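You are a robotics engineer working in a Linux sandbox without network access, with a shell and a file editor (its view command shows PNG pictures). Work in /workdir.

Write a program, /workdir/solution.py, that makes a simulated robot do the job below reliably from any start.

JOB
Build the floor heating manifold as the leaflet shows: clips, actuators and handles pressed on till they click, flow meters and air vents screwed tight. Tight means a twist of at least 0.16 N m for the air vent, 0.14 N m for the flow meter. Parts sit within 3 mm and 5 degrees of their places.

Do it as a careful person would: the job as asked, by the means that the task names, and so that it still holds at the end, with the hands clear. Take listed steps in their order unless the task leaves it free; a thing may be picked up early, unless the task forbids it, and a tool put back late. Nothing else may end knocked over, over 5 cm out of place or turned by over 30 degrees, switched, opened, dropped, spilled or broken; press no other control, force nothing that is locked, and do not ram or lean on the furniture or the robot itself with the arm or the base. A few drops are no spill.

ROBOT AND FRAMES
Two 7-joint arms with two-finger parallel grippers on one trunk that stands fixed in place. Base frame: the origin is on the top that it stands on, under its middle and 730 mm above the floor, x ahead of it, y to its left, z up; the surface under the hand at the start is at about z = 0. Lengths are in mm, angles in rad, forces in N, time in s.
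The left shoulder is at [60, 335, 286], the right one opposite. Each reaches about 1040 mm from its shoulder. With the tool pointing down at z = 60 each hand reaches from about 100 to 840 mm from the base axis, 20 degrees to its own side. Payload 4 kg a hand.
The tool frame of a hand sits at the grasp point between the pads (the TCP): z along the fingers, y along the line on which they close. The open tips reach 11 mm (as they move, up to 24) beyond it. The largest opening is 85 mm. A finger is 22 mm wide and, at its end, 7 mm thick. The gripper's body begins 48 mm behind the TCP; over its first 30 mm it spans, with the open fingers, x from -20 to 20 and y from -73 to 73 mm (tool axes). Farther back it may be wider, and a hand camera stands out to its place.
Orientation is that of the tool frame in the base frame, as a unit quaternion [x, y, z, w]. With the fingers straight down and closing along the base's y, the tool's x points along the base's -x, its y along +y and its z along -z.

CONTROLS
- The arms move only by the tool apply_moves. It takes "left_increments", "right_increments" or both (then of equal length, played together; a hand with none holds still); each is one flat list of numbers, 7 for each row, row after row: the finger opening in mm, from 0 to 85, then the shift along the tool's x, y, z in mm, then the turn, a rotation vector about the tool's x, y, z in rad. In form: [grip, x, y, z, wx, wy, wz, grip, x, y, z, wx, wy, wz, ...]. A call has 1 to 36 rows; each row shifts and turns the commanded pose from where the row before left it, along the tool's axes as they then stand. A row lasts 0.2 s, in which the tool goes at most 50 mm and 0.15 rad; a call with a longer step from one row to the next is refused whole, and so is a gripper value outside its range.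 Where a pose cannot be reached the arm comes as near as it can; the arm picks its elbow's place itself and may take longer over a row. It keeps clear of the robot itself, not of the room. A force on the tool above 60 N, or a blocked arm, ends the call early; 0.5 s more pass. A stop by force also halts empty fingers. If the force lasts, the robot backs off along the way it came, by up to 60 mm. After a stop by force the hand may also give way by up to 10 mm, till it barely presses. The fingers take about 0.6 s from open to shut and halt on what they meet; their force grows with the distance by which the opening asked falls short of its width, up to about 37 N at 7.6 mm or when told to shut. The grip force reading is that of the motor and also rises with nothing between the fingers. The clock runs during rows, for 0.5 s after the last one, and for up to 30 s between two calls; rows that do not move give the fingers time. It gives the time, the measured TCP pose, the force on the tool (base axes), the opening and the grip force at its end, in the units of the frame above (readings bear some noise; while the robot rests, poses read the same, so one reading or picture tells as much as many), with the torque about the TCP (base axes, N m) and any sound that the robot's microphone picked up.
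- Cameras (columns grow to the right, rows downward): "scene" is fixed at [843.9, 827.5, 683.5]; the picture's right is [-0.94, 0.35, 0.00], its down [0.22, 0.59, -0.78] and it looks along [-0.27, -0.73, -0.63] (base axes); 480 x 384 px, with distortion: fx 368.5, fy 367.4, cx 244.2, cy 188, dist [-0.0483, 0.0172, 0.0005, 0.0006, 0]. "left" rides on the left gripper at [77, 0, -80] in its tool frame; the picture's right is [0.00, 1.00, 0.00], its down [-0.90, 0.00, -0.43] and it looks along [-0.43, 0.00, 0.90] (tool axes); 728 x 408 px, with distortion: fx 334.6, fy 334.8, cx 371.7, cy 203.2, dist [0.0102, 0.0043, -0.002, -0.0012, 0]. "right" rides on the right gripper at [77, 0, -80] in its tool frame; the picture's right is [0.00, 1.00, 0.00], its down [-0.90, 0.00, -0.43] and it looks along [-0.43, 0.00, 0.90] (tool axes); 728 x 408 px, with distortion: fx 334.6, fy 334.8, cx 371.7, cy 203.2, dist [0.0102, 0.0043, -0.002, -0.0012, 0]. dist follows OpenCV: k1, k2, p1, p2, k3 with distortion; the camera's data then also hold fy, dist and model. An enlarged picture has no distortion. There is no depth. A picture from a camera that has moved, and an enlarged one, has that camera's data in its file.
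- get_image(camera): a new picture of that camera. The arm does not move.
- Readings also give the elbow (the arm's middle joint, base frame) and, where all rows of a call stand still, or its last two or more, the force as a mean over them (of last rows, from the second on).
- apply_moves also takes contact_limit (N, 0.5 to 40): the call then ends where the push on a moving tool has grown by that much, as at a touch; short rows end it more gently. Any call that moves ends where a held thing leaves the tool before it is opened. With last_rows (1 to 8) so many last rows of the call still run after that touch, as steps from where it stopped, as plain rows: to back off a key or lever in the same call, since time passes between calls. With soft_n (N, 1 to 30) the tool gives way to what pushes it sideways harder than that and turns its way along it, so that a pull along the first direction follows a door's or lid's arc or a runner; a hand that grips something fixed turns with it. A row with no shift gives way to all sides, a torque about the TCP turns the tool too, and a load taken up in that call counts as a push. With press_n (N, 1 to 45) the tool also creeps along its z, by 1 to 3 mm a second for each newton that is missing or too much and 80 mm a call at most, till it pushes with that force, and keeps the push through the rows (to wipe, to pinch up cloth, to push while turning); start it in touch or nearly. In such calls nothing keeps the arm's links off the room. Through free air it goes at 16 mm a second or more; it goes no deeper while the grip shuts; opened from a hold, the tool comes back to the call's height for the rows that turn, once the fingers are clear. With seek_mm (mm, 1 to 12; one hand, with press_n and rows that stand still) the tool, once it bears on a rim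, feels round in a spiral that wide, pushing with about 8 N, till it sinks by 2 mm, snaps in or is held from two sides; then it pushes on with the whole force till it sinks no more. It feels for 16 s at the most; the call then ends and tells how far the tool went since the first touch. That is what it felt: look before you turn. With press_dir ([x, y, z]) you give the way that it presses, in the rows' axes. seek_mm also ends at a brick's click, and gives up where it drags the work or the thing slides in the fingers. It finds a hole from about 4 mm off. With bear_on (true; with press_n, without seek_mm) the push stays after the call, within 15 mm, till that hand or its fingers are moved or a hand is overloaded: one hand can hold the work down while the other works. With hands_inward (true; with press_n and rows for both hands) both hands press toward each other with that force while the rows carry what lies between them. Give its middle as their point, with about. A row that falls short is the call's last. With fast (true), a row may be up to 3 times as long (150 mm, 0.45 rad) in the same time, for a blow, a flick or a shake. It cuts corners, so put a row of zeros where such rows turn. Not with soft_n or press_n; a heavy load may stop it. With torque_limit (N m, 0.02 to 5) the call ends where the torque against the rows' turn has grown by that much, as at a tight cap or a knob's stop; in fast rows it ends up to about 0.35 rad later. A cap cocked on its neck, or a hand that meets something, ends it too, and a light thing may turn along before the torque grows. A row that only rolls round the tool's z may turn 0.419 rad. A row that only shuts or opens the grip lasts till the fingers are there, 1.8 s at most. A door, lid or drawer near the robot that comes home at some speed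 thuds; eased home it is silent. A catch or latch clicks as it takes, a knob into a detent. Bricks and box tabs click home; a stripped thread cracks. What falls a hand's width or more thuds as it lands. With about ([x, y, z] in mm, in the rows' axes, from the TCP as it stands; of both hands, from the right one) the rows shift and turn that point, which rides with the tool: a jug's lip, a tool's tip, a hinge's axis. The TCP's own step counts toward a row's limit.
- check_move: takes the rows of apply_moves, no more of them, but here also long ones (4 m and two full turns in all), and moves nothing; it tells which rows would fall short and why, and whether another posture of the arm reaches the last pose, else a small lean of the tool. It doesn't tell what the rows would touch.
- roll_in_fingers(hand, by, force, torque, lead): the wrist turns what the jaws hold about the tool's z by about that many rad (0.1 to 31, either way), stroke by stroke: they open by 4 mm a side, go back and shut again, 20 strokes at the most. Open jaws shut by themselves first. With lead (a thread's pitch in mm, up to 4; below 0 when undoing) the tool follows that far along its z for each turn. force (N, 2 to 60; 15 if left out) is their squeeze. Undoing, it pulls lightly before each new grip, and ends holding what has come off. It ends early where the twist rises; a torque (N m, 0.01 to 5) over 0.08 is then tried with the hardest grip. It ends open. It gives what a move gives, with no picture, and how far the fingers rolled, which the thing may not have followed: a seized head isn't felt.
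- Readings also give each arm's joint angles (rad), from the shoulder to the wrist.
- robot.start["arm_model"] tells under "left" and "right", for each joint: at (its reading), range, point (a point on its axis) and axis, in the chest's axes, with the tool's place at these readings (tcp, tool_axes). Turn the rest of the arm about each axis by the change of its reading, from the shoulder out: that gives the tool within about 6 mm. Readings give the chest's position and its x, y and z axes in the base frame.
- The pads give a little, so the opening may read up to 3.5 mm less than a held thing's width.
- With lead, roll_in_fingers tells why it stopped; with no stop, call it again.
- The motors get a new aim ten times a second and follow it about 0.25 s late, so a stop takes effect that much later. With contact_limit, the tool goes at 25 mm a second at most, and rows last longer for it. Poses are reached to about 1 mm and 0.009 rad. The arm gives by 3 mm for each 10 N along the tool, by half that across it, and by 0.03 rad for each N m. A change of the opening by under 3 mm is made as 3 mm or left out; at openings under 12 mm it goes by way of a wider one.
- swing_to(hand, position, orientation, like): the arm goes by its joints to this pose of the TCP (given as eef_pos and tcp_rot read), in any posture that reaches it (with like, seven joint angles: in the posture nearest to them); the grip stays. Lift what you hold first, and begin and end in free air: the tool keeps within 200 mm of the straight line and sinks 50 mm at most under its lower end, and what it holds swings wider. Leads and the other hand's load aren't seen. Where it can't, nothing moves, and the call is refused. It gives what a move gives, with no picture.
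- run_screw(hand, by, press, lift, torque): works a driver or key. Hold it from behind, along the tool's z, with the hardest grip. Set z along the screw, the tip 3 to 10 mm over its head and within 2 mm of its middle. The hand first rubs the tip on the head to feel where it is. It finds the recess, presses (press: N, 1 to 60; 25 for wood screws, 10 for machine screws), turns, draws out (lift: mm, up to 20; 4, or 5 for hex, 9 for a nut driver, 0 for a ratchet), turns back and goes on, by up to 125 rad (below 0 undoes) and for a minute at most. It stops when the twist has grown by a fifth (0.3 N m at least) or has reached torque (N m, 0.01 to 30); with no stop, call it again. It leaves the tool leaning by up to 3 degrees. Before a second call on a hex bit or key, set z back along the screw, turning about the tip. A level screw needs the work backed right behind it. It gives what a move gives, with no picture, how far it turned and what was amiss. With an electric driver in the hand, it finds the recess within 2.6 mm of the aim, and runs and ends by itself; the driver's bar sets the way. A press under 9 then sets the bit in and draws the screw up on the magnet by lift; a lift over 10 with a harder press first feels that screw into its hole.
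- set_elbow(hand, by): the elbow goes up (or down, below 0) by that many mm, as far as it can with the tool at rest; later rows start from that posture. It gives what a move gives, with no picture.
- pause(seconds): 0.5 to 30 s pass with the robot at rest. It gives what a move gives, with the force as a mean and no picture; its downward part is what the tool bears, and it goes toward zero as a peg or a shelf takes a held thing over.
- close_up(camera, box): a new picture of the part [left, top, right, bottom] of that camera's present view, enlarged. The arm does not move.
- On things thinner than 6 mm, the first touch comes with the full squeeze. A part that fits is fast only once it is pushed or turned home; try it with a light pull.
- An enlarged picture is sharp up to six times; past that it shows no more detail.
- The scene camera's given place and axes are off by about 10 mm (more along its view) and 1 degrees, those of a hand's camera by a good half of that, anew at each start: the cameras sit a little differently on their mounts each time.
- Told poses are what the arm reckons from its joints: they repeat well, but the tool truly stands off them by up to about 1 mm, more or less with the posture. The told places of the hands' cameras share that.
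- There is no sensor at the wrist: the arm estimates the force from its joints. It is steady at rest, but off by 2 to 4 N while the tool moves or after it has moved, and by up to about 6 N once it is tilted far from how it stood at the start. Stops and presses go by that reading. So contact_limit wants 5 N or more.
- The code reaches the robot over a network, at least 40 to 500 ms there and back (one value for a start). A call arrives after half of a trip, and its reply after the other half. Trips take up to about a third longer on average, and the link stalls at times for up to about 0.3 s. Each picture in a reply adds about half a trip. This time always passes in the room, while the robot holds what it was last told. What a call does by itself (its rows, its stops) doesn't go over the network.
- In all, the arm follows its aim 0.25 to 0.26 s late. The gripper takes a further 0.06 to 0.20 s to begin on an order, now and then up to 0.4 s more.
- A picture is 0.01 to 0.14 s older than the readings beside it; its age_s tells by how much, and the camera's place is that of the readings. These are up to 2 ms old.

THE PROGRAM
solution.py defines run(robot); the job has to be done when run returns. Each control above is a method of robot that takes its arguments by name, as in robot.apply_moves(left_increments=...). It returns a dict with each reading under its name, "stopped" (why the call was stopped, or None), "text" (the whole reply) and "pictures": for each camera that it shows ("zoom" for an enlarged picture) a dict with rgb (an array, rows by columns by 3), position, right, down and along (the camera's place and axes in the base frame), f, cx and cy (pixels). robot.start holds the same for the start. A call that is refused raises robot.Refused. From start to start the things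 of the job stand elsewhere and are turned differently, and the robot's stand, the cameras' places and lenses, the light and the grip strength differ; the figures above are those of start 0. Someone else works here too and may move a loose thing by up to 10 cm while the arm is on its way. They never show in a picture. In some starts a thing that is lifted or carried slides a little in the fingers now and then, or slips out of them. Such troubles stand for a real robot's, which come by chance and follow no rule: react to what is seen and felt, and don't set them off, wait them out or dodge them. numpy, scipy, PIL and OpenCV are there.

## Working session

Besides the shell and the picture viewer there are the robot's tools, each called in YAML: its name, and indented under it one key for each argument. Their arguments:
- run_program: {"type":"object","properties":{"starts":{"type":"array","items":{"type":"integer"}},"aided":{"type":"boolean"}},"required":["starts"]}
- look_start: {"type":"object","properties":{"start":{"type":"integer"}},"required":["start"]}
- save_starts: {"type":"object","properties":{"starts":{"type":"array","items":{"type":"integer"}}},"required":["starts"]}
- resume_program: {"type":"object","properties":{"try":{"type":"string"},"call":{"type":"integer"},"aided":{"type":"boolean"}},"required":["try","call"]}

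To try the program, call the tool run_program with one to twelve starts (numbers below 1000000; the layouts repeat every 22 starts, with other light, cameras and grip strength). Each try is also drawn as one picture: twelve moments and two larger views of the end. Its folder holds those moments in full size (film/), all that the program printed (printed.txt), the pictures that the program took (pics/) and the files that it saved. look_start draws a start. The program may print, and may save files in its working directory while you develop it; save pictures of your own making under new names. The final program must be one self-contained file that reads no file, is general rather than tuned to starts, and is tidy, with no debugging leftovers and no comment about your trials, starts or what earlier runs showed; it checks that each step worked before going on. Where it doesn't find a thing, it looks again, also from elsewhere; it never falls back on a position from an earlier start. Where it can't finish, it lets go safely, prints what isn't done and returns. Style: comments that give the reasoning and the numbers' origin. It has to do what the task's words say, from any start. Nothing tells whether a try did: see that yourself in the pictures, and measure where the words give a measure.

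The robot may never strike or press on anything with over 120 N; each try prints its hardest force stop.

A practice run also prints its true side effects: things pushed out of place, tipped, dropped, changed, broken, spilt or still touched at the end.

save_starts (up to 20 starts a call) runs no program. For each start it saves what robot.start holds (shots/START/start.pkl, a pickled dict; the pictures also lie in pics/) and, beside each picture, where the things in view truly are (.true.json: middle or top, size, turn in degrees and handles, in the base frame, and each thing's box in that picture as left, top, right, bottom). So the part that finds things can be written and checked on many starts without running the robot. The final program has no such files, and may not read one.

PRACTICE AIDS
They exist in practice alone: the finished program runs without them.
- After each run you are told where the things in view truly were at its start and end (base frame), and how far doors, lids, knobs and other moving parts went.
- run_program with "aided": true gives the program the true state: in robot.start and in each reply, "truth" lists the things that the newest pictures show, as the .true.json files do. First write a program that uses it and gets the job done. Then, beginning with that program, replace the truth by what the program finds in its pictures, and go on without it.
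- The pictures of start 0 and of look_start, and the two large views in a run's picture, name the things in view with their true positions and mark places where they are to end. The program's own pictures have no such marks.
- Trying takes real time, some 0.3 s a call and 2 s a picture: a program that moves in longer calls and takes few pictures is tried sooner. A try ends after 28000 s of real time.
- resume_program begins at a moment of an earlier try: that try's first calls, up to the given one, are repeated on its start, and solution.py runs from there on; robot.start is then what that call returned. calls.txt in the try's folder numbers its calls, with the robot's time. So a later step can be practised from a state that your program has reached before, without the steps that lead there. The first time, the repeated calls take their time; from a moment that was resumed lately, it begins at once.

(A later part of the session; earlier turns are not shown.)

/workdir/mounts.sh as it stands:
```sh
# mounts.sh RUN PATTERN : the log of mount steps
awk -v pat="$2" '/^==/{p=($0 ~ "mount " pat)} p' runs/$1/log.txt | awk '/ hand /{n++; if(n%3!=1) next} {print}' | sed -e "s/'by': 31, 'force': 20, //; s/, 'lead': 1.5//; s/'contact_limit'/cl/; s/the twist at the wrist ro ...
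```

```bash
cd /workdir
for s in 4 6 7 8 9; do grep -v " hand " runs/019_start$s/log.txt | awk -v s=$s '/^  take/{tk=$0; sub(/ t[0-9]+ .*/,"",tk); nx=""} /^  put/{nx="put"} /== .*mount/{nx="mount"} /left the tool/ && /^   #/{p=$0; sub(/ F .*/,"",p); r=$0; sub(/.*in row/,"row",r); sub(/\(.*/,"",r); want=1; print s, tk, nx, p, r} /update/ && want{print "      ", substr($0,1,200); want=0}'; done | sed 's/  */ /g'
```

```text
4 take l flow meter[280.1 89.3 23.1] put #334 apply l {} [379.7 22.3 89.1] row 17 
 #342 update [379.7 22.3] flow meter[330.7 59.3 43. ] t0 q0.74; air vent[263.1 -19.1 30. ] t89 q0.58; flow meter[255.7 30.5 26.3] t96 q0.75
6 take r clip[-465.6 -134.5 16.1] put #193 apply r {} [-205.2 -181.6 66.8] row 29 
 #201 update [-205.2 -181.6] clip[-210.7 -210.6 29. ] t180 q0.73; clip[-162.6 -70.5 50. ] t80 q0.36; actuator[-277.5 -48.7 34. ] t90 q0.54
6 take l air vent[375.5 -53.6 30. ] #499 apply l {} [368.9 -46.9 87.6] row 4 
 #508 update [266.1 11.6] air vent[187.2 -75.5 30. ] t89 q0.73; air vent[372.5 -73.3 30. ] t90 q0.67
7 take r clip[-421. -151.3 24. ] put #145 apply r {} [-421.1 -114.1 68.2] row 29 
 #153 update [-421.1 -114.1] clip[-491.7 -94.4 14. ] t180 q0.71; actuator[-366.6 -35.9 34. ] t90 q0.72; red handle[-335.6 -177.1 23.5] t89 q0.84; blue handle[-454.3 -224.2 13.9] t58 q0.82
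7 take r clip[-219.3 -172.6 24. ] put #242 apply r {} [-417.8 -123.9 70.6] row 28 
 #250 update [-417.8 -123.9] clip[-421.2 -122.8 24. ] t89 q0.68; red handle[-335.5 -177. 23.5] t90 q0.80; actuator[-366.6 -35.9 34. ] t90 q0.72; blue handle[-454.3 -223.8 14. ] t59 q0.87
7 take l air vent[260.8 -78.2 40. ] mount #486 apply l {} [225.7 -47.6 139.8] row 4 
 #494 update [225.7 -47.6] air vent[ 247.7 -122.8 30. ] t90 q0.73; air vent[234.8 34.8 30. ] t90 q0.65; blue thermometer[ 244.7 -189.4 36.8] t0 q0.78
7 take r actuator[-220.7 -141.2 40. ] mount #619 apply r {} [ -44.7 -110.3 128.8] row 5 
 #627 update [ -44.7 -110.3] actuator[-164. -110.7 34. ] t90 q0.69
7 take r actuator[-298.5 83.2 34. ] put #680 apply r {} [-340.5 -6.5 85. ] row 20 
 #688 update [-340.5 -6.5] actuator[-320. -0.6 40. ] t0 q0.85; actuator[-213.8 11. 34. ] t90 q0.67
7 take r actuator[-240.3 -138.6 40. ] mount #734 apply r {} [-238.5 -138.1 112.2] row 1 
 #742 update [-238.5 -138.1] actuator[-240.3 -139. 40. ] t0 q0.86; red handle[-335.7 -177. 23.5] t89 q0.83; actuator[-213.7 11. 34. ] t90 q0.49
7 take r red handle[-319.5 -159.5 23.5] put #849 apply r {} [-287.5 -141.8 101.6] row 22 
 #857 update [-287.5 -141.8] red handle[-342. -131.2 23.5] t89 q0.84
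8 take r clip[-349.2 -127.7 24. ] put #211 swing r {} [-235.4 -149. 95.9] #211 swing r {} [-235.4 -149. 95.9] F [0. 0. 1.1] Mz 0.09 w 0.0 stopped 
 #219 update [-235.4 -149. ] clip[-160.6 -174.7 29. ] t180 q0.79; blue handle[-287.3 -238.3 19.5] t90 q0.88; actuator[-259.5 -15.2 34. ] t90 q0.62; actuator[-323.2 -25.9 34. ] t90 q0.61
8 take l flow meter[ 353.7 -118.9 26.3] #295 apply l {} [ 354.8 -119.8 90.2] row 4 
 #305 update [337.8 44.7] flow meter[238.4 74.5 26.3] t96 q0.81; air vent[363.9 -59.4 30. ] t89 q0.75; flow meter[351.1 200.2 11.3] t96 q0.70; air vent[263.7 -93.9 30. ] t89 q0.74
8 take r actuator[-220. -139. 40.] mount #659 apply r {} [ 9.3 -84. 179.7] row 8 
 #667 update [ 9.3 -84. ] actuator[ -61.9 -153.5 34. ] t89 q0.76
9 take l air vent[261.6 -1.3 40. ] mount #468 apply l {} [182.6 25.9 176.8] row 5 
 #476 update [182.6 25.9] air vent[258. 41.7 30. ] t89 q0.71
9 take r air vent[257.8 41.4 30. ] #530 apply r {} [260.1 54.3 91.1] row 4 
 #539 update [-212.9 -167.2] actuator[-245.9 -70.9 34. ] t89 q0.70; red handle[-336.3 -240.3 17. ] t90 q0.83
9 take r actuator[-370.3 -30.8 40. ] #599 apply r {} [-369.7 -31.8 102.1] row 4 
 #609 update [ 74.3 -47.6] 
9 take r red handle[-299.1 -162. 23.5] put #821 apply r {} [-352.1 -105.9 111. ] row 11 
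```

```bash
cd /workdir; ls; wc -l dev/*.py
```

```text
build.py
dev
lg.sh
mounts.sh
pics
runs
shots
show.py
solution.py
start0
t3.sh
tool_mont.py
v
     9 dev/00_head.py
   132 dev/10_geom.py
   168 dev/20_parts.py
   337 dev/30_vision.py
   184 dev/35_find.py
    79 dev/40_room.py
   203 dev/45_arm.py
   192 dev/50_plan.py
   461 dev/60_job.py
   126 dev/90_dev.py
    51 dev/ba.py
    57 dev/ba2.py
    85 dev/base0.py
    10 dev/c1.py
    13 dev/c2.py
    12 dev/d1.py
    26 dev/d2.py
    23 dev/d3.py
    23 dev/d4.py
    82 dev/dimfit.py
     6 dev/e1.py
    21 dev/orth.py
    39 dev/t0.py
    11 dev/t1.py
    12 dev/t10.py
    13 dev/t11.py
     5 dev/t2.py
    21 dev/t3.py
    11 dev/t4.py
    36 dev/t5.py
    17 dev/t6.py
     8 dev/t6b.py
    10 dev/t7.py
    11 dev/t8.py
    29 dev/t9.py
    53 dev/v0.py
    33 dev/x0.py
    25 dev/x1.py
  2634 total
```

```bash
cd /workdir; cat dev/00_head.py dev/10_geom.py dev/20_parts.py
```

```text
import contextlib
import dataclasses
import functools
import itertools

import cv2
import numpy as np
from scipy.spatial import ConvexHull, cKDTree
from scipy.spatial.transform import Rotation
# ---------------------------------------------------------------------------------------------
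# Frames and solids.  Lengths are in mm, poses are 4 x 4 matrices.
# ---------------------------------------------------------------------------------------------

X, Y, Z = np.eye(3)


def unit(v):
    v = np.asarray(v, float)
    return v / np.linalg.norm(v, axis=-1, keepdims=True)


def wrap(angle):
    return (angle + np.pi) % (2 * np.pi) - np.pi


def pose(p=(0, 0, 0), R=np.eye(3)):
    T = np.eye(4)
    T[:3, :3], T[:3, 3] = R, p
    return T


def shift(x=0.0, y=0.0, z=0.0):
    return pose((x, y, z))


def raised(T, height):
    return shift(z=height) @ T


def turn(axis, angle=1.0):
    return pose(R=cv2.Rodrigues(np.asarray(axis, float) * angle)[0])


def nudge(x):
    """The pose of a shift x[:3] and a rotation vector x[3:]."""
    return pose(x[:3], turn(x[3:6])[:3, :3])


def inv(T):
    return pose(-T[:3, :3].T @ T[:3, 3], T[:3, :3].T)


def apply(T, points):
    return np.asarray(points, float) @ T[:3, :3].T + T[:3, 3]


def rotvec(T):
    return Rotation.from_matrix(T[:3, :3]).as_rotvec()


def yaw_of(T):
    return np.arctan2(T[1, 0], T[0, 0])


def angle_between(a, b):
    return np.arccos(np.clip(unit(a) @ unit(b), -1, 1))


def tip_onto(a, b):
    """The shortest turn that takes direction a to direction b."""
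    axis = np.cross(a, b)
    if np.linalg.norm(axis) < 1e-9:
        axis = np.cross(a, [0.3, 0.5, 0.8])
    return turn(unit(axis), angle_between(a, b))


def box(xs, ys, zs, edge=0.0):
    """Corner points of a box whose edges are rounded with the radius edge."""
    lo, hi = np.sort([xs, ys, zs], axis=1).T
    signs = np.array(list(itertools.product((-1, 1), repeat=3)))
    corners = (lo + hi) / 2 + signs * ((hi - lo) / 2 - edge)
    if not edge:
        return corners
    octant = unit([v for v in itertools.product((0, 1), repeat=3) if any(v)])
    return (corners[:, None] + edge * signs[:, None] * octant).reshape(-1, 3)


def lathe(profile, at=(0, 0), sides=24, phase=0.0):
    """Corner points of a solid turned about an upright axis; profile is a list of (radius, z)."""
    a = phase + np.arange(sides) * 2 * np.pi / sides
    return np.array([(at[0] + r * np.cos(t), at[1] + r * np.sin(t), z) for r, z in profile for t in a])


def hexagon(across_flats, zs, at=(0, 0), phase=np.pi / 6):
    return lathe([(across_flats / np.sqrt(3), z) for z in zs], at, 6, phase)


class Shape:
    """A union of convex solids, each given as (colour, corner points).

    A solid of colour None hides things and takes up room, but its outline isn't looked for.
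    """

    def __init__(self, solids):
        self.solids = solids
        self.colours = [colour for colour, _ in solids]
        self.corners = np.vstack([points for _, points in solids])
        self.first_corner = np.cumsum([0] + [len(points) for _, points in solids])
        faces = [np.unique(ConvexHull(points).equations.round(5), axis=0) for _, points in solids]
        self.faces = np.vstack(faces).astype(np.float32)
        self.first_face = np.cumsum([0] + [len(f) for f in faces])[:-1]
        self.middle = (self.corners.min(0) + self.corners.max(0)) / 2
        self.radius = np.linalg.norm(self.corners - self.middle, axis=1).max()

    def cast(self, origin, rays):
        """For each ray, the multiple of it at which it meets the shape (inf: never) and the solid."""
        slope = rays.astype(np.float32) @ self.faces[:, :3].T
        slope[slope == 0] = 1e-9
        t = -(self.faces @ np.append(origin, 1).astype(np.float32)) / slope
        enter = np.maximum.reduceat(np.where(slope < 0, t, -np.inf), self.first_face, axis=1)
        leave = np.minimum.reduceat(np.where(slope > 0, t, np.inf), self.first_face, axis=1)
        enter[(enter > leave) | (enter < 0)] = np.inf
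        return enter.min(1), np.where(np.isfinite(enter.min(1)), enter.argmin(1), -1)

    def gap(self, points):
        """Distance from points to the shape: below 0 inside, and a little short near corners."""
        d = points.astype(np.float32) @ self.faces[:, :3].T + self.faces[:, 3]
        return np.maximum.reduceat(d, self.first_face, axis=1).min(1)

    def skin(self):
        """Points all over the surface: about 2 mm apart on a small part, more on a large one."""
        found, step = [], max(2.0, self.radius / 45)
        for _, corners in self.solids:
            for triangle in corners[ConvexHull(corners).simplices]:
                lengths = np.linalg.norm(triangle - np.roll(triangle, 1, axis=0), axis=1)
                a, b, c = np.roll(triangle, -(lengths.argmin() + 1), axis=0)
                s, t = np.meshgrid(*(np.linspace(0, 1, int(length / step) + 2) for length in (lengths.max(), lengths.min())))
                found.append(a + s.reshape(-1, 1) * (b - a + t.reshape(-1, 1) * (c - b)))
        found = np.vstack([self.corners] + found)
        return found[np.unique((found / step).round(), axis=0, return_index=True)[1]]
# ---------------------------------------------------------------------------------------------
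# The kit.  Sizes were measured in enlarged pictures, to about 0.2 mm.  Each part's frame has its
# origin in the middle of its underside and z up, as it sits in the finished manifold.  The kit's
# frame lies on the table under the plate's middle: x toward the air vents, y toward the flow bar.
# ---------------------------------------------------------------------------------------------

MAT_TOP, PLATE_TOP = 15.0, 19.0
MAT = (-445, 395), (-228, 96)
BAR_Y = {'red': 48.0, 'blue': -48.0}  # the plate's stripes and saddles
BAR_ON_RESTS, BAR_IN_SADDLES = 66.0, 77.0  # height of a bar's top face
SADDLE_X, PORTS_X, VENT_X, POCKET_X, SPINDLE_X = 110.0, (75, 25, -25, -75), 145.0, -143.0, -193.1


class Kind:
    """A sort of part: its shape, the turns that leave it looking the same, and how to hold it.

    A pinch is (line on which the pads close, width, two corners of the patch midway between them).
    hold is the grip from above that fits it: (height of the TCP, width along its y, opening for it).
    sides are the directions that can point up while it lies at rest.
    """

    def __init__(self, name, colour, solids, fold=1, pinches=(), hold=None, sides=()):
        self.name, self.colour, self.shape, self.fold = name, colour, Shape(solids), fold
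        self.hold, self.sides = hold, np.array(sides)
        self.pinches = [(line, width, np.array(list(itertools.product(*(np.arange(a, b + 0.1, 2) for a, b in zip(*patch))))))
                        for line, width, *patch in pinches]


ROUND = 0  # the fold of a part that looks the same at any turn about its z


def round_pinches(width, low, high):
    return [(turn(Z, a)[:3, 0], width, (0, 0, low), (0, 0, high)) for a in np.radians(np.arange(0, 180, 15))]


def end_pinch(length):
    return [(Z, length, (-3, -3, length / 2), (3, 3, length / 2))]


def round_sides(slope):
    return [(turn(Z, a) @ turn(Y, slope))[:3, 0] for a in np.radians(np.arange(0, 360, 15))]


def make_plate():
    solids = [('grey', box((-150, 150), (-82, 82), (-4, 0))), ('brass', box((-147.3, -123.3), (-12, 12), (0, 0.1)))]
    for colour, y in BAR_Y.items():
        solids.append((colour, box((-80, 80), (y - 6, y + 6), (0, 0.1))))
        for x in (-SADDLE_X, SADDLE_X):
            solids.append(('dark', box((x - 9, x + 9), (y - 19.6, y + 19.6), (0, 28), 0.6)))
            solids += [('dark', box((x - 9, x + 9), (y + s * 15.7, y + s * 19.6), (27, 46), 0.6)) for s in (-1, 1)]
    return Kind('plate', 'grey', solids)


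def make_bar(name, colour):
    """A bar's origin is in the middle of its top face; the outlets hang under the ports."""
    def along_x(points):
        return points[:, [2, 0, 1]]

    solids = [('grey', box(xs, (-15, 15), (-30, 0), 3)) for xs in ((-160, -50), (-60, 60), (50, 160))]
    solids += [(colour, box((x - 8, x + 8), (-10, 10), (0, 0.1))) for x in (-50, 0, 50)]
    for x in PORTS_X:
        solids += [('brass', hexagon(22.7, (0, 4), (x, 0))), (None, lathe([(13, -48), (13, -30)], (x, 0), 8))]
        solids.append((None, lathe([(5.9, 4), (5.9, 12)], (x, 0), 12)) if colour == 'red' else
                      ('blue', lathe([(10.55, 4), (10.55, 10.8), (9, 13.8)], (x, 0))))
    solids += [('brass', hexagon(20, (0, 4), (VENT_X, 0))), (None, lathe([(4.85, 4), (4.85, 14.5)], (VENT_X, 0), 12)),
               ('brass', hexagon(14.7, (0, 20), (POCKET_X, 0))),
               ('brass', box((SPINDLE_X - 3.9, SPINDLE_X + 3.9), (-3.9, 3.9), (6, 15))),
               ('brass', lathe([(7.5, -5), (7.5, 6)], (SPINDLE_X, 0), 16)),
               (None, along_x(lathe([(14.5, -217), (14.5, -160)], (0, -15), 12)))]
    return Kind(name, colour, solids, hold=(-4, 30, 48))


def make_handle(colour):
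    wings = [(colour, box((s * 8, s * 26), (-3.9, 3.9), (4, 24), 3)) for s in (-1, 1)]
    return Kind(colour + ' handle', colour, [(colour, box((-8.5, 8.5), (-8.5, 8.5), (0, 16), 1))] + wings, 2,
                [(X, 52, (0, -1, 7), (0, 1, 21)), (Y, 17, (-7, 0, 1), (7, 0, 15)), (Z, 16, (-7, -7, 8), (7, 7, 8)),
                 (Y, 7.8, (-23, 0, 7), (-15, 0, 21)), (Y, 7.8, (15, 0, 7), (23, 0, 21)),
                 (Z, 20, (-23, -1, 14), (-15, 1, 14)), (Z, 20, (15, -1, 14), (23, 1, 14))],
                (28, 17, 35), (Y, -Y))


def make_thermometer(colour):
    return Kind(colour + ' thermometer', colour,
                [(colour, lathe([(19, 20), (19, 30.8), (17.8, 32)], sides=32)),
                 ('white', lathe([(16, 31), (16, 32.1)], sides=32)), (None, lathe([(3, 0), (3, 20)], sides=8))],
                ROUND, round_pinches(38, 20, 30) + round_pinches(6, 1, 19), (43, 38, 54))


PLATE = make_plate()
BARS = {'red': make_bar('flow bar', 'red'), 'blue': make_bar('return bar', 'blue')}
HANDLES = {colour: make_handle(colour) for colour in BAR_Y}
THERMOMETERS = {colour: make_thermometer(colour) for colour in BAR_Y}
CLIP = Kind('clip', 'dark',
            [('dark', box((-9, 9), (-24, 24), (22.3, 28), 0.7))]
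            + [('dark', box((-9, 9), (s * 20.5, s * 24), (0, 22.8), 0.7)) for s in (-1, 1)], 2,
            [(Y, 48, (-8, 0, 1), (8, 0, 27)), (Z, 5.7, (-8, -14, 25.2), (8, 14, 25.2))]
            + [(X, 18, (0, y - 10, 23), (0, y + 10, 27)) for y in (-13, 0, 13)]
            + [(X, 18, (0, y - 1, 7), (0, y + 1, 27)) for y in (-22.2, 22.2)]
            + [(Y, 3.5, (-8, y, 1), (8, y, 15)) for y in (-22.2, 22.2)],
            (28, 48, 64), (X, -X))
METER = Kind('flow meter', 'red',
             [('red', lathe([(12.5, 0), (12.5, 19)])), ('glass', lathe([(8, 19), (8, 55), (7, 56)]))],
             ROUND, round_pinches(25, 1, 18) + round_pinches(16, 24, 54) + end_pinch(56), (47, 16, 34), round_sides(0.12))
VENT = Kind('air vent', 'brass',
            [('brass', lathe([(12.4, 11), (15, 13.4), (15, 36.8), (14, 38.3), (5, 42.7)])),
             ('brass', hexagon(22, (0, 11.5))), ('grey', lathe([(4.8, 42), (4.8, 49), (3.8, 50)], sides=12))],
            ROUND, round_pinches(30, 14, 36) + end_pinch(50), (42, 30, 46), round_sides(0))
ACTUATOR = Kind('actuator', 'white',
                [('white', lathe([(18, 11.2), (19, 12.7), (19, 42.5), (15, 46.5), (9, 47)], sides=32)),
                 ('grey', lathe([(17, 0), (17, 11.2)], sides=32)), ('blue', lathe([(8.8, 46.5), (8.8, 50)]))],
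                ROUND, round_pinches(38, 13, 42) + end_pinch(50), (42, 38, 54), round_sides(0))
LOOSE = {CLIP: 4, METER: 4, VENT: 2, ACTUATOR: 4, **dict.fromkeys([*HANDLES.values(), *THERMOMETERS.values()], 1)}

# What stands about the kit: the plate's wooden stops, the bars' rests and the thermometers' rack.
WOODWORK = Kind('woodwork', None,
                [(None, box((s * 152, s * 164), (-30, 30), (15, 23))) for s in (-1, 1)]
                + [(None, box((x - 15, x + 15), (s * 84, s * 92), (15, 23))) for x in (-127, 0, 127) for s in (-1, 1)]
                + [(None, box((x - 10, x + 10), (y - 24, y + 24), (15, 48))) for x in (-100, 100) for y in (-128.5, -194.5)]
                + [(None, box((215, 345), (-200, -177), (15, 40)))])
# An A3 sheet that leans back by 30 degrees on its foot; the origin is under the middle of its lower edge.
LEAFLET = Kind('leaflet', None, [(None, np.array([(x, y, z) for x in (-210, 210) for y, z in ((0, 0), (0, 6), (152, 264), (152, 0))], float))])
# The robot's mast and its arms' pedestals, in the base frame.
TRUNK = Kind('trunk', None, [(None, lathe([(48, 0), (48, top)], at, 12)) for at, top in (((35, 0), 600), ((60, 335), 330), ((60, -335), 330))])


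class Thing:
    """A part at a pose in the base frame."""

    def __init__(self, kind, T):
        self.kind, self.T, self.quality = kind, T, 0.0
        self.checked = False  # whether its pose is known well enough to take it

    @property
    def middle(self):
        return apply(self.T, self.kind.shape.middle)

    @property
    def tilt(self):
        return angle_between(self.T[:3, 2], Z)


# The gripper, as boxes (lowest corner, highest corner) in the tool's frame.  The fingers swing on
# links of 57.15 mm, so that their tips come forward as they close.

def tip_of(opening):
    return np.sqrt(57.15 ** 2 - (37.6 - (85 - opening) / 2) ** 2) - 32


def finger_boxes(opening):
    h, tip = opening / 2, tip_of(opening)
    steps = [(11, h, h + 7, 0), (8, h, h + 13, 7), (11, h, h + 20, 22), (14, h, h + 32, 34)]
    one = [((-x, y0, tip - 45), (x, y1, tip - back)) for x, y0, y1, back in steps]
    one.append(((-20, h, -48), (20, max(h + 32, 64), tip - 39)))
    one = np.array(one, float)
    return np.vstack([one, np.sort(one * [1, -1, 1], axis=1)])


HAND_BOXES = np.array([((-20, -73, -80), (20, 73, -48)),  # knuckles
                       ((-40, -45, -130), (40, 45, -76)),  # motor
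                       ((-59, -25, -122), (-37, 25, -78)),  # cable box
                       ((38, -22, -130), (101, 22, -76)),  # camera and its bracket
                       ((-46, -46, -160), (86, 46, -128)),  # flange
                       ((-47, -47, -350), (47, 47, -160))], float)  # wrist


def box_corners(boxes):
    ends = np.array(list(itertools.product((0, 1), repeat=3)))
    return boxes[:, ends, np.arange(3)]
```

```bash
cd /workdir; cat dev/30_vision.py
```

```text
# ---------------------------------------------------------------------------------------------
# Seeing.  A part is found in two stages: poses are tried at random till its surface falls on
# pixels of its colours in every view, then its outline is fitted to the edges in those views.
# ---------------------------------------------------------------------------------------------

class Camera:
    """A hand's camera: where it sits on the tool, and how it renders the mat's brown."""

    TOLD = pose((77, 0, -80), np.array([[0, 1, 0], [-0.9033, 0, -0.429], [-0.429, 0, 0.9033]]).T)

    def __init__(self):
        self.mount = self.TOLD.copy()
        self.mat = np.array([0.22, -0.2, 4.2])


def ramp(x, zero, one):
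    return np.clip((x - zero) / (one - zero), 0, 1)


def sample(image, pixels):
    flat = pixels.reshape(-1, 1, 2).astype(np.float32)
    parts = [cv2.remap(image, flat[i:i + 32000], None, cv2.INTER_LINEAR, borderMode=cv2.BORDER_REPLICATE)
             for i in range(0, len(flat), 32000)]
    return np.concatenate(parts).reshape(pixels.shape[:-1] + image.shape[2:])


COLOURS = ('red', 'blue', 'brass', 'grey', 'dark', 'white', 'glass')


def distance_to(mask):
    return cv2.distanceTransform(1 - mask.astype(np.uint8), cv2.DIST_L2, 3).clip(0, 1000)


class View:
    """One picture of a hand's camera, rid of its distortion."""

    def __init__(self, picture, camera, tcp, opening, distance=None):
        # The camera's axes are told more finely than the tool's, so they give the tool's turn too.
        axes = np.array([picture['right'], picture['down'], picture['along']]).T
        self.tool = pose(tcp, Rotation.from_matrix(axes @ Camera.TOLD[:3, :3].T).as_matrix())
        self.camera, self.opening = camera, opening
        self.f, self.centre = picture['f'], np.array([picture['cx'], picture['cy']])
        self.rgba = cv2.cvtColor(picture['rgb'], cv2.COLOR_RGB2RGBA)
        if 'dist' in picture:
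            lenses = [np.array([[self.f, 0, picture['cx']], [0, fy, picture['cy']], [0, 0, 1]]) for fy in (picture['fy'], self.f)]
            self.rgba = cv2.undistort(self.rgba, lenses[0], np.array(picture['dist']), None, lenses[1])
        self.scale = self.f / (distance or max(self.pose[2, 3] - 30, 80))  # pixels for a mm on what it shows, at most

    def forget(self):
        """Drops what was worked out from the picture, to free memory or after a new calibration."""
        for name in ('log', 'open', 'colours', 'misses', 'edges'):
            vars(self).pop(name, None)

    @property
    def pose(self):
        return self.tool @ self.camera.mount

    def pixels(self, in_camera):
        return self.centre + self.f * in_camera[..., :2] / np.maximum(in_camera[..., 2:], 1)

    def project(self, points):
        return self.pixels(apply(inv(self.pose), points))

    def sees(self, points):
        return sample(self.open, self.project(points)) > 0

    def open(self):
        """1 where the picture shows the room: not at its border, nor behind the fingers."""
        shown = self.rgba[..., 3] // 255
        for corners in box_corners(finger_boxes(self.opening)):
            hull = cv2.convexHull(self.pixels(apply(inv(self.camera.mount), corners)).astype(np.int32))
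            cv2.fillConvexPoly(shown, hull, 0)
        return cv2.erode(shown, np.ones((7, 7)), borderValue=0)

    def log(self):
        return np.log(cv2.GaussianBlur(self.rgba[..., :3].astype(np.float32), (0, 0), 0.8) + 15)

    def tints(self):
        """Redness, blueness and brightness as logarithms, in which shade changes only the last."""
        r, g, b = cv2.split(np.log(np.exp(self.log) - 11))
        return np.dstack([r - g, b - g, (r + g + b) / 3])

    def colours(self):
        """How much each pixel looks like each of COLOURS, from 0 to 255, judged against the mat."""
        a, b, y = cv2.split(self.tints() - self.camera.mat.astype(np.float32))
        # Grey things are cooler than the mat and the wood; shade is a little warmer than light.
        grey = ramp(b - a - 0.22 * np.minimum(y, 0), 0.11, 0.24) * ramp(b - a, 0.85, 0.65) * ramp(a, 0.2, 0.08)
        brass = ramp(b, -0.2, -0.38) * ramp(a - 0.3 * y + 0.2 * b, 0.45, 0.25)
        brass = cv2.morphologyEx(brass, cv2.MORPH_CLOSE, np.ones((2 * int(4 * self.scale) + 1,) * 2))  # over the glints
        likeness = (ramp(a + 0.3 * b, 0.12, 0.35), ramp(b - a, 0.55, 0.8), brass, grey, grey * ramp(y, 0.2, -0.1),
                    grey * ramp(y, 0.1, 0.4), grey * ramp(y, -0.25, 0.05))
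        return np.array([(255 * image).astype(np.uint8) for image in likeness])

    def misses(self):
        """For each colour, by how many pixels each pixel misses the rim of a patch of it.

        A miss to the inside counts less, since patches run together.  It is -1 where the picture can't
        tell: where it is hidden, and on expanses of that colour wider than any part, such as the floor.
        """
        maps = []
        for colour in self.colours:
            patches = (cv2.medianBlur((colour > 127).astype(np.uint8), 3) & self.open) > 0
            inside = distance_to(~patches & (self.open > 0))
            expanse = patches & (distance_to(patches & (inside > 34 * self.scale)) < 37 * self.scale)
            miss = np.where(patches, 0.4 * inside, distance_to(patches & ~expanse))
            maps.append(np.where(expanse | (self.open == 0), -1, miss))
        return np.array(maps, np.float16)

    def edges(self):
        """For eight directions, how surely an edge that runs that way passes within a mm or two."""
        gx, gy = (cv2.Sobel(self.log, -1, *order, scale=0.25) for order in ((1, 0), (0, 1)))
        xx, xy, yy = (gx * gx).sum(2), (gx * gy).sum(2), (gy * gy).sum(2)
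        runs, strength = np.arctan2(2 * xy, xx - yy) + np.pi, (xx + yy) / (xx + yy + (0.1 / max(self.scale, 1) ** 0.5) ** 2)
        near = np.ones((2 * int(self.scale + 0.5) + 1,) * 2)
        return np.array([cv2.GaussianBlur(cv2.dilate(strength * ramp(np.cos(runs - k * np.pi / 4), 0.4, 0.9), near), (0, 0), self.scale)
                         for k in range(8)], np.float16)


def outline(shape, C, spacing):
    """Points on the visible edges between the colours of a shape whose pose in a camera's frame is C.

    Gives them in the shape's frame, spacing mm apart, with their outward normals in the picture, the
    colour within, and whether the room lies beyond.
    """
    in_camera = apply(C, shape.corners)
    colours = np.array([COLOURS.index(c) if c else -1 for c in shape.colours] + [-1])
    drawn = (colours[:-1] >= 0) & (np.minimum.reduceat(in_camera[:, 2], shape.first_corner[:-1]) > 40)
    if not drawn.any():
        return None
    depth = in_camera[:, 2].clip(40).mean()
    corners, found = depth * in_camera[:, :2] / in_camera[:, 2:].clip(40), []
    for k in np.flatnonzero(drawn):
        first = shape.first_corner[k]
        a = first + cv2.convexHull(corners[first:shape.first_corner[k + 1]].astype(np.float32), returnPoints=False)[:, 0]
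        b = np.roll(a, -1)
        sides = corners[b] - corners[a]
        lengths = np.linalg.norm(sides, axis=1)
        along = np.arange(spacing / 2, lengths.sum(), spacing)
        i = np.searchsorted(np.cumsum(lengths), along)
        left = ((np.cumsum(lengths)[i] - along) / lengths[i])[:, None]
        found.append((shape.corners[a[i]] * left + shape.corners[b[i]] * (1 - left),
                      sides[i, ::-1] * [1, -1] / lengths[i, None], np.full(len(i), k)))
    points, normals, solids = map(np.concatenate, zip(*found))
    q, back = apply(C, points), inv(C)
    within, beyond = (shape.cast(back[:3, 3], (q + d * np.pad(normals, ((0, 0), (0, 1)))) @ back[:3, :3].T)[1] for d in (-0.4, 0.9))
    keep = (within == solids) & (colours[beyond] != colours[solids])
    return [a[keep] for a in (points, normals, colours[solids], beyond < 0)]


@functools.lru_cache(None)
def sketches(kind, sights=300, count=36):
    """A part's outline as seen from all round: sight lines, and for each points, tangents and colours."""
    z = np.linspace(-1, 1, 2 * sights + 1)[1::2]
    a = np.arange(sights) * np.pi * (3 - np.sqrt(5))
    lines, drawn = np.column_stack([np.sqrt(1 - z * z) * np.cos(a), np.sqrt(1 - z * z) * np.sin(a), z]), []
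    for line in lines:
        C = shift(z=300) @ tip_onto(line, Z) @ shift(*-kind.shape.middle)
        points, normals, colours, _ = outline(kind.shape, C, kind.shape.radius / 12)
        i = np.linspace(0, len(points) - 1, count).astype(int)
        drawn.append((points[i], (normals[i, ::-1] * [-1, 1]) @ C[:2, :3], colours[i]))
    points, tangents, colours = map(np.array, zip(*drawn))
    return lines.astype(np.float32), points.astype(np.float32), tangents.astype(np.float32), colours


def edge_strength(view, points, tangents):
    """For bits of line in the camera's frame: how well edges bear them out, whether they show, and where."""
    runs = tangents[..., :2] * points[..., 2:] - points[..., :2] * tangents[..., 2:]
    way = np.round(np.arctan2(runs[..., 1], runs[..., 0]) * (8 / np.pi)).astype(int) % 8
    u, v = np.moveaxis((view.pixels(points) + 0.5).clip(0, np.array(view.open.shape[::-1]) - 1).astype(int), -1, 0)
    return view.edges[way, v, u].astype(np.float32), view.open[v, u], (v, u)


def mismatch(kind, poses, views, reach):
    """For each pose, how badly the part's outline misses its colours, and the edges; both from 0 to 1."""
    lines, points, tangents, colours = sketches(kind)
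    total = np.zeros((2, len(poses)))
    for view in views:
        C = (inv(view.pose) @ poses).astype(np.float32)
        R, t = C[:, :3, :3].transpose(0, 2, 1), C[:, None, :3, 3]
        sight = ((kind.shape.middle.astype(np.float32) @ R + t[:, 0])[:, None] @ C[:, :3, :3])[:, 0]
        i = (sight @ lines.T).argmax(1)
        q = points[i] @ R + t
        strength, shown, (v, u) = edge_strength(view, q, tangents[i] @ R)
        miss = view.misses[colours[i], v, u].astype(np.float32)
        total[0] += np.where(miss < 0, 0.3, np.minimum(miss * q[..., 2] / view.f / reach, 1)).mean(1)
        total[1] += np.where(shown, 1 - strength, 0.6).mean(1)
    return total / len(views)


def edge_offsets(view, pixels, normals, within, apart, spread):
    """How far along its normal each point is from the likeliest edge, and how good that edge is.

    A good edge is strong and near, and has the part's colour on its inner side and, where the part
    stands apart from the room, not on its outer side.
    """
    steps = np.arange(-int(2.5 * spread) - 3, int(2.5 * spread) + 4)
    line = pixels[:, None] + steps[:, None] * normals[:, None]
    profile = sum(sample(view.log, line + t * normals[:, None, ::-1] * [1, -1]) for t in (-1.2, 0, 1.2)) / 3
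    slope = np.linalg.norm(profile[:, 2:] - profile[:, :-2], axis=2)
    before, here, after = slope[:, :-2], slope[:, 1:-1], slope[:, 2:]
    offsets = steps[2:-2] + np.clip(0.5 * (before - after) / np.minimum(before - 2 * here + after, -1e-6), -1, 1)
    own = np.zeros(line.shape[:2])
    for colour in set(within):
        own[within == colour] = sample(view.colours[colour], line[within == colour]) / 255
    worth = ((here >= before) & (here > after)) * here ** 2 / (here ** 2 + 0.06 ** 2) * (0.3 + 0.7 * own[:, :-4])
    worth *= np.exp(-0.5 * (offsets / spread) ** 2)
    worth *= 1 - 0.5 * own[:, 4:] * apart[:, None]
    best = np.arange(len(pixels)), worth.argmax(1)
    return offsets[best], worth[best]


ANY_POSE = np.array([20, 20, 20, 0.5, 0.5, 0.5])
LEVEL = np.array([20, 20, 0.3, 0.003, 0.003, 0.5])


def fit(thing, views, spreads=(2.5, 1.8, 1.2, 0.8, 0.6, 0.5), doubt=ANY_POSE, others=(), calibrate=False):
    """Moves a thing till its outline lies on the pictures' edges; gives the share of it that does.

    Edges are looked for within each of the spreads (mm) in turn.  doubt says how far the given pose
    may be off along and about the base's axes; others may hide the thing.  With calibrate, the
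    camera's mount is fitted too.  Each view may also be off by the 0.3 mm of the arm's reckoning.
    """
    shape, moved, slips = thing.kind.shape, np.zeros(12 + 2 * len(views)), np.zeros((len(views), 2))
    prior = 1 / np.concatenate([doubt, np.array([10, 10, 10, 0.02, 0.02, 0.02]) * (1 if calibrate else 1e-5),
                                np.full(slips.size, 0.3)]) ** 2
    share = 0.0
    for spread in spreads:
        rows, errors, weights, worths = [], [], [], []
        for k, view in enumerate(views):
            eye = view.pose @ shift(*slips[k])
            C = inv(eye) @ thing.T
            scale = view.f / max(apply(C, shape.middle)[2], 20)
            edges = outline(shape, C, max(3 / scale, shape.radius / 18))
            if edges is None:
                continue
            points, normals, within, apart = edges
            P, q = apply(thing.T, points), apply(C, points)
            pixels = view.pixels(q)
            shown = sample(view.open, pixels) > 0
            for other in others:
                back = inv(other.T)
                shown &= other.kind.shape.cast(apply(back, eye[:3, 3]), (P - eye[:3, 3]) @ back[:3, :3].T)[0] > 0.99
            offsets, worth = edge_offsets(view, pixels, normals, within, apart, max(0.9, spread * scale))
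            across = np.column_stack([normals, -(normals * q[:, :2]).sum(1) / q[:, 2]])
            in_base = across @ eye[:3, :3].T
            row = np.zeros((len(P), len(moved)))
            row[:, :12] = np.hstack([in_base, np.cross(P - thing.middle, in_base), -across, -np.cross(q, across)])
            row[:, 12 + 2 * k:14 + 2 * k] = -across[:, :2]
            rows.append(row[shown])
            errors.append((offsets * q[:, 2] / view.f)[shown])
            weights.append((worth / max(spread, 0.9 / scale) ** 2)[shown])
            worths.append(worth[shown])
        if sum(map(len, rows)) < 12:
            return 0.0
        A, b, w = np.vstack(rows), np.concatenate(errors), np.concatenate(weights)
        step = np.zeros(len(moved))
        for _ in range(3):
            robust = w / (1 + ((b - A @ step) / (0.3 + spread / 2)) ** 2)
            step = np.linalg.solve(A.T @ (A * robust[:, None]) + np.diag(prior), A.T @ (robust * b) - prior * moved)
        moved += step
        middle = shift(*thing.middle)
        thing.T = middle @ nudge(step) @ inv(middle) @ thing.T
        slips += step[12:].reshape(-1, 2)
        if calibrate:
            views[0].camera.mount = views[0].camera.mount @ nudge(step[6:12])
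        share = np.concatenate(worths).mean()
    return share


def level_poses(points, yaws):
    poses = np.tile(np.eye(4), (len(yaws), 1, 1))
    poses[:, :3, :3], poses[:, :3, 3] = Rotation.from_rotvec(np.outer(yaws, Z)).as_matrix(), points
    return poses


def on_level(view, pixels, z):
    """Where the sight lines through those pixels meet the height z."""
    rays = np.column_stack([(pixels - view.centre) / view.f, np.ones(len(pixels))]) @ view.pose[:3, :3].T
    return view.pose[:3, 3] + rays * (z - view.pose[2, 3]) / np.minimum(rays[:, 2:], -0.05)


def find_plate(view):
    """The plate, by its red and blue stripes, each brighter in its colour than both its flanks."""
    a, b, _ = cv2.split(view.tints())
    warmth = cv2.GaussianBlur(a - b, (0, 0), 1.0)
    lines = np.array([[(x, y + flank, 0) for x in np.linspace(-92, 92, 17)] for y in BAR_Y.values() for flank in (0, -15, 15)])

    def contrast(poses):
        pixels = view.project(lines.reshape(-1, 3) @ poses[:, :3, :3].transpose(0, 2, 1) + poses[:, None, :3, 3])
        w = sample(warmth, pixels).reshape(len(poses), 6, -1)
        shown = sample(view.open, pixels).reshape(len(poses), 6, -1)[:, ::3]
        both = np.stack([w[:, 0] - w[:, 1:3].max(1), w[:, 4:].min(1) - w[:, 3]], axis=1).clip(-0.2, 0.5) * shown
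        both[..., [0, -1]] *= -1  # the stripes end at 80 mm from the middle
        return both.mean(2).min(1)

    rows, columns = np.nonzero((warmth - cv2.blur(warmth, (31, 31)) < -0.3)[::3, ::3] & (view.open[::3, ::3] > 0))
    if not len(rows):
        return None
    rng = np.random.default_rng(0)
    blue = on_level(view, 3.0 * np.column_stack([columns, rows]), PLATE_TOP)
    poses = level_poses(blue[rng.integers(len(blue), size=20000)], rng.uniform(-np.pi, np.pi, 20000)) @ shift(y=-BAR_Y['blue'])
    for size in (6, 4, 2, 1):
        best = poses[np.argsort(-contrast(poses))[:30]]
        steps = level_poses(rng.normal(0, size, (40, 3)) * [2, 1, 0], rng.normal(0, size / 100, 40))
        poses = np.concatenate([best, (best[:, None] @ steps).reshape(-1, 4, 4)])
    scores = contrast(poses)
    return Thing(PLATE, poses[scores.argmax()]) if scores.max() > 0.2 else None


def learn_mat(views, plate):
    """Takes the mat's colour from either side of the plate; the median passes over the parts there."""
    points = apply(plate.T, [(s * x, y, MAT_TOP - PLATE_TOP) for s in (-1, 1) for x in range(180, 380, 12) for y in range(-200, 80, 12)])
    views[0].camera.mat = np.median(np.vstack([sample(v.tints(), v.project(points))[v.sees(points)] for v in views]), axis=0)
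    for view in views:
        view.forget()


def calibrate(views, plates):
    """Fits a camera's mount from views of the plate with the hand turned different ways.

    plates are what each view shows by itself.  They differ by the mount's sideways error, which
    turns with the hand; once that is out, the edges give the rest.
    """
    camera = views[0].camera
    A = np.vstack([np.hstack([np.eye(2), -view.tool[:2, :2]]) for view in views])
    x, y, forward, sideways = np.linalg.lstsq(A, np.concatenate([p.T[:2, 3] for p in plates]), rcond=None)[0]
    camera.mount = shift(forward, sideways) @ camera.mount
    plate = Thing(PLATE, pose((x, y, PLATE_TOP), plates[0].T[:3, :3]))
    learn_mat(views, plate)
    share = fit(plate, views, (5, 4, 3, 3, 2, 2, 1.5, 1, 0.8, 0.6, 0.5), LEVEL, calibrate=True)
    learn_mat(views, plate)
    return plate, share
```

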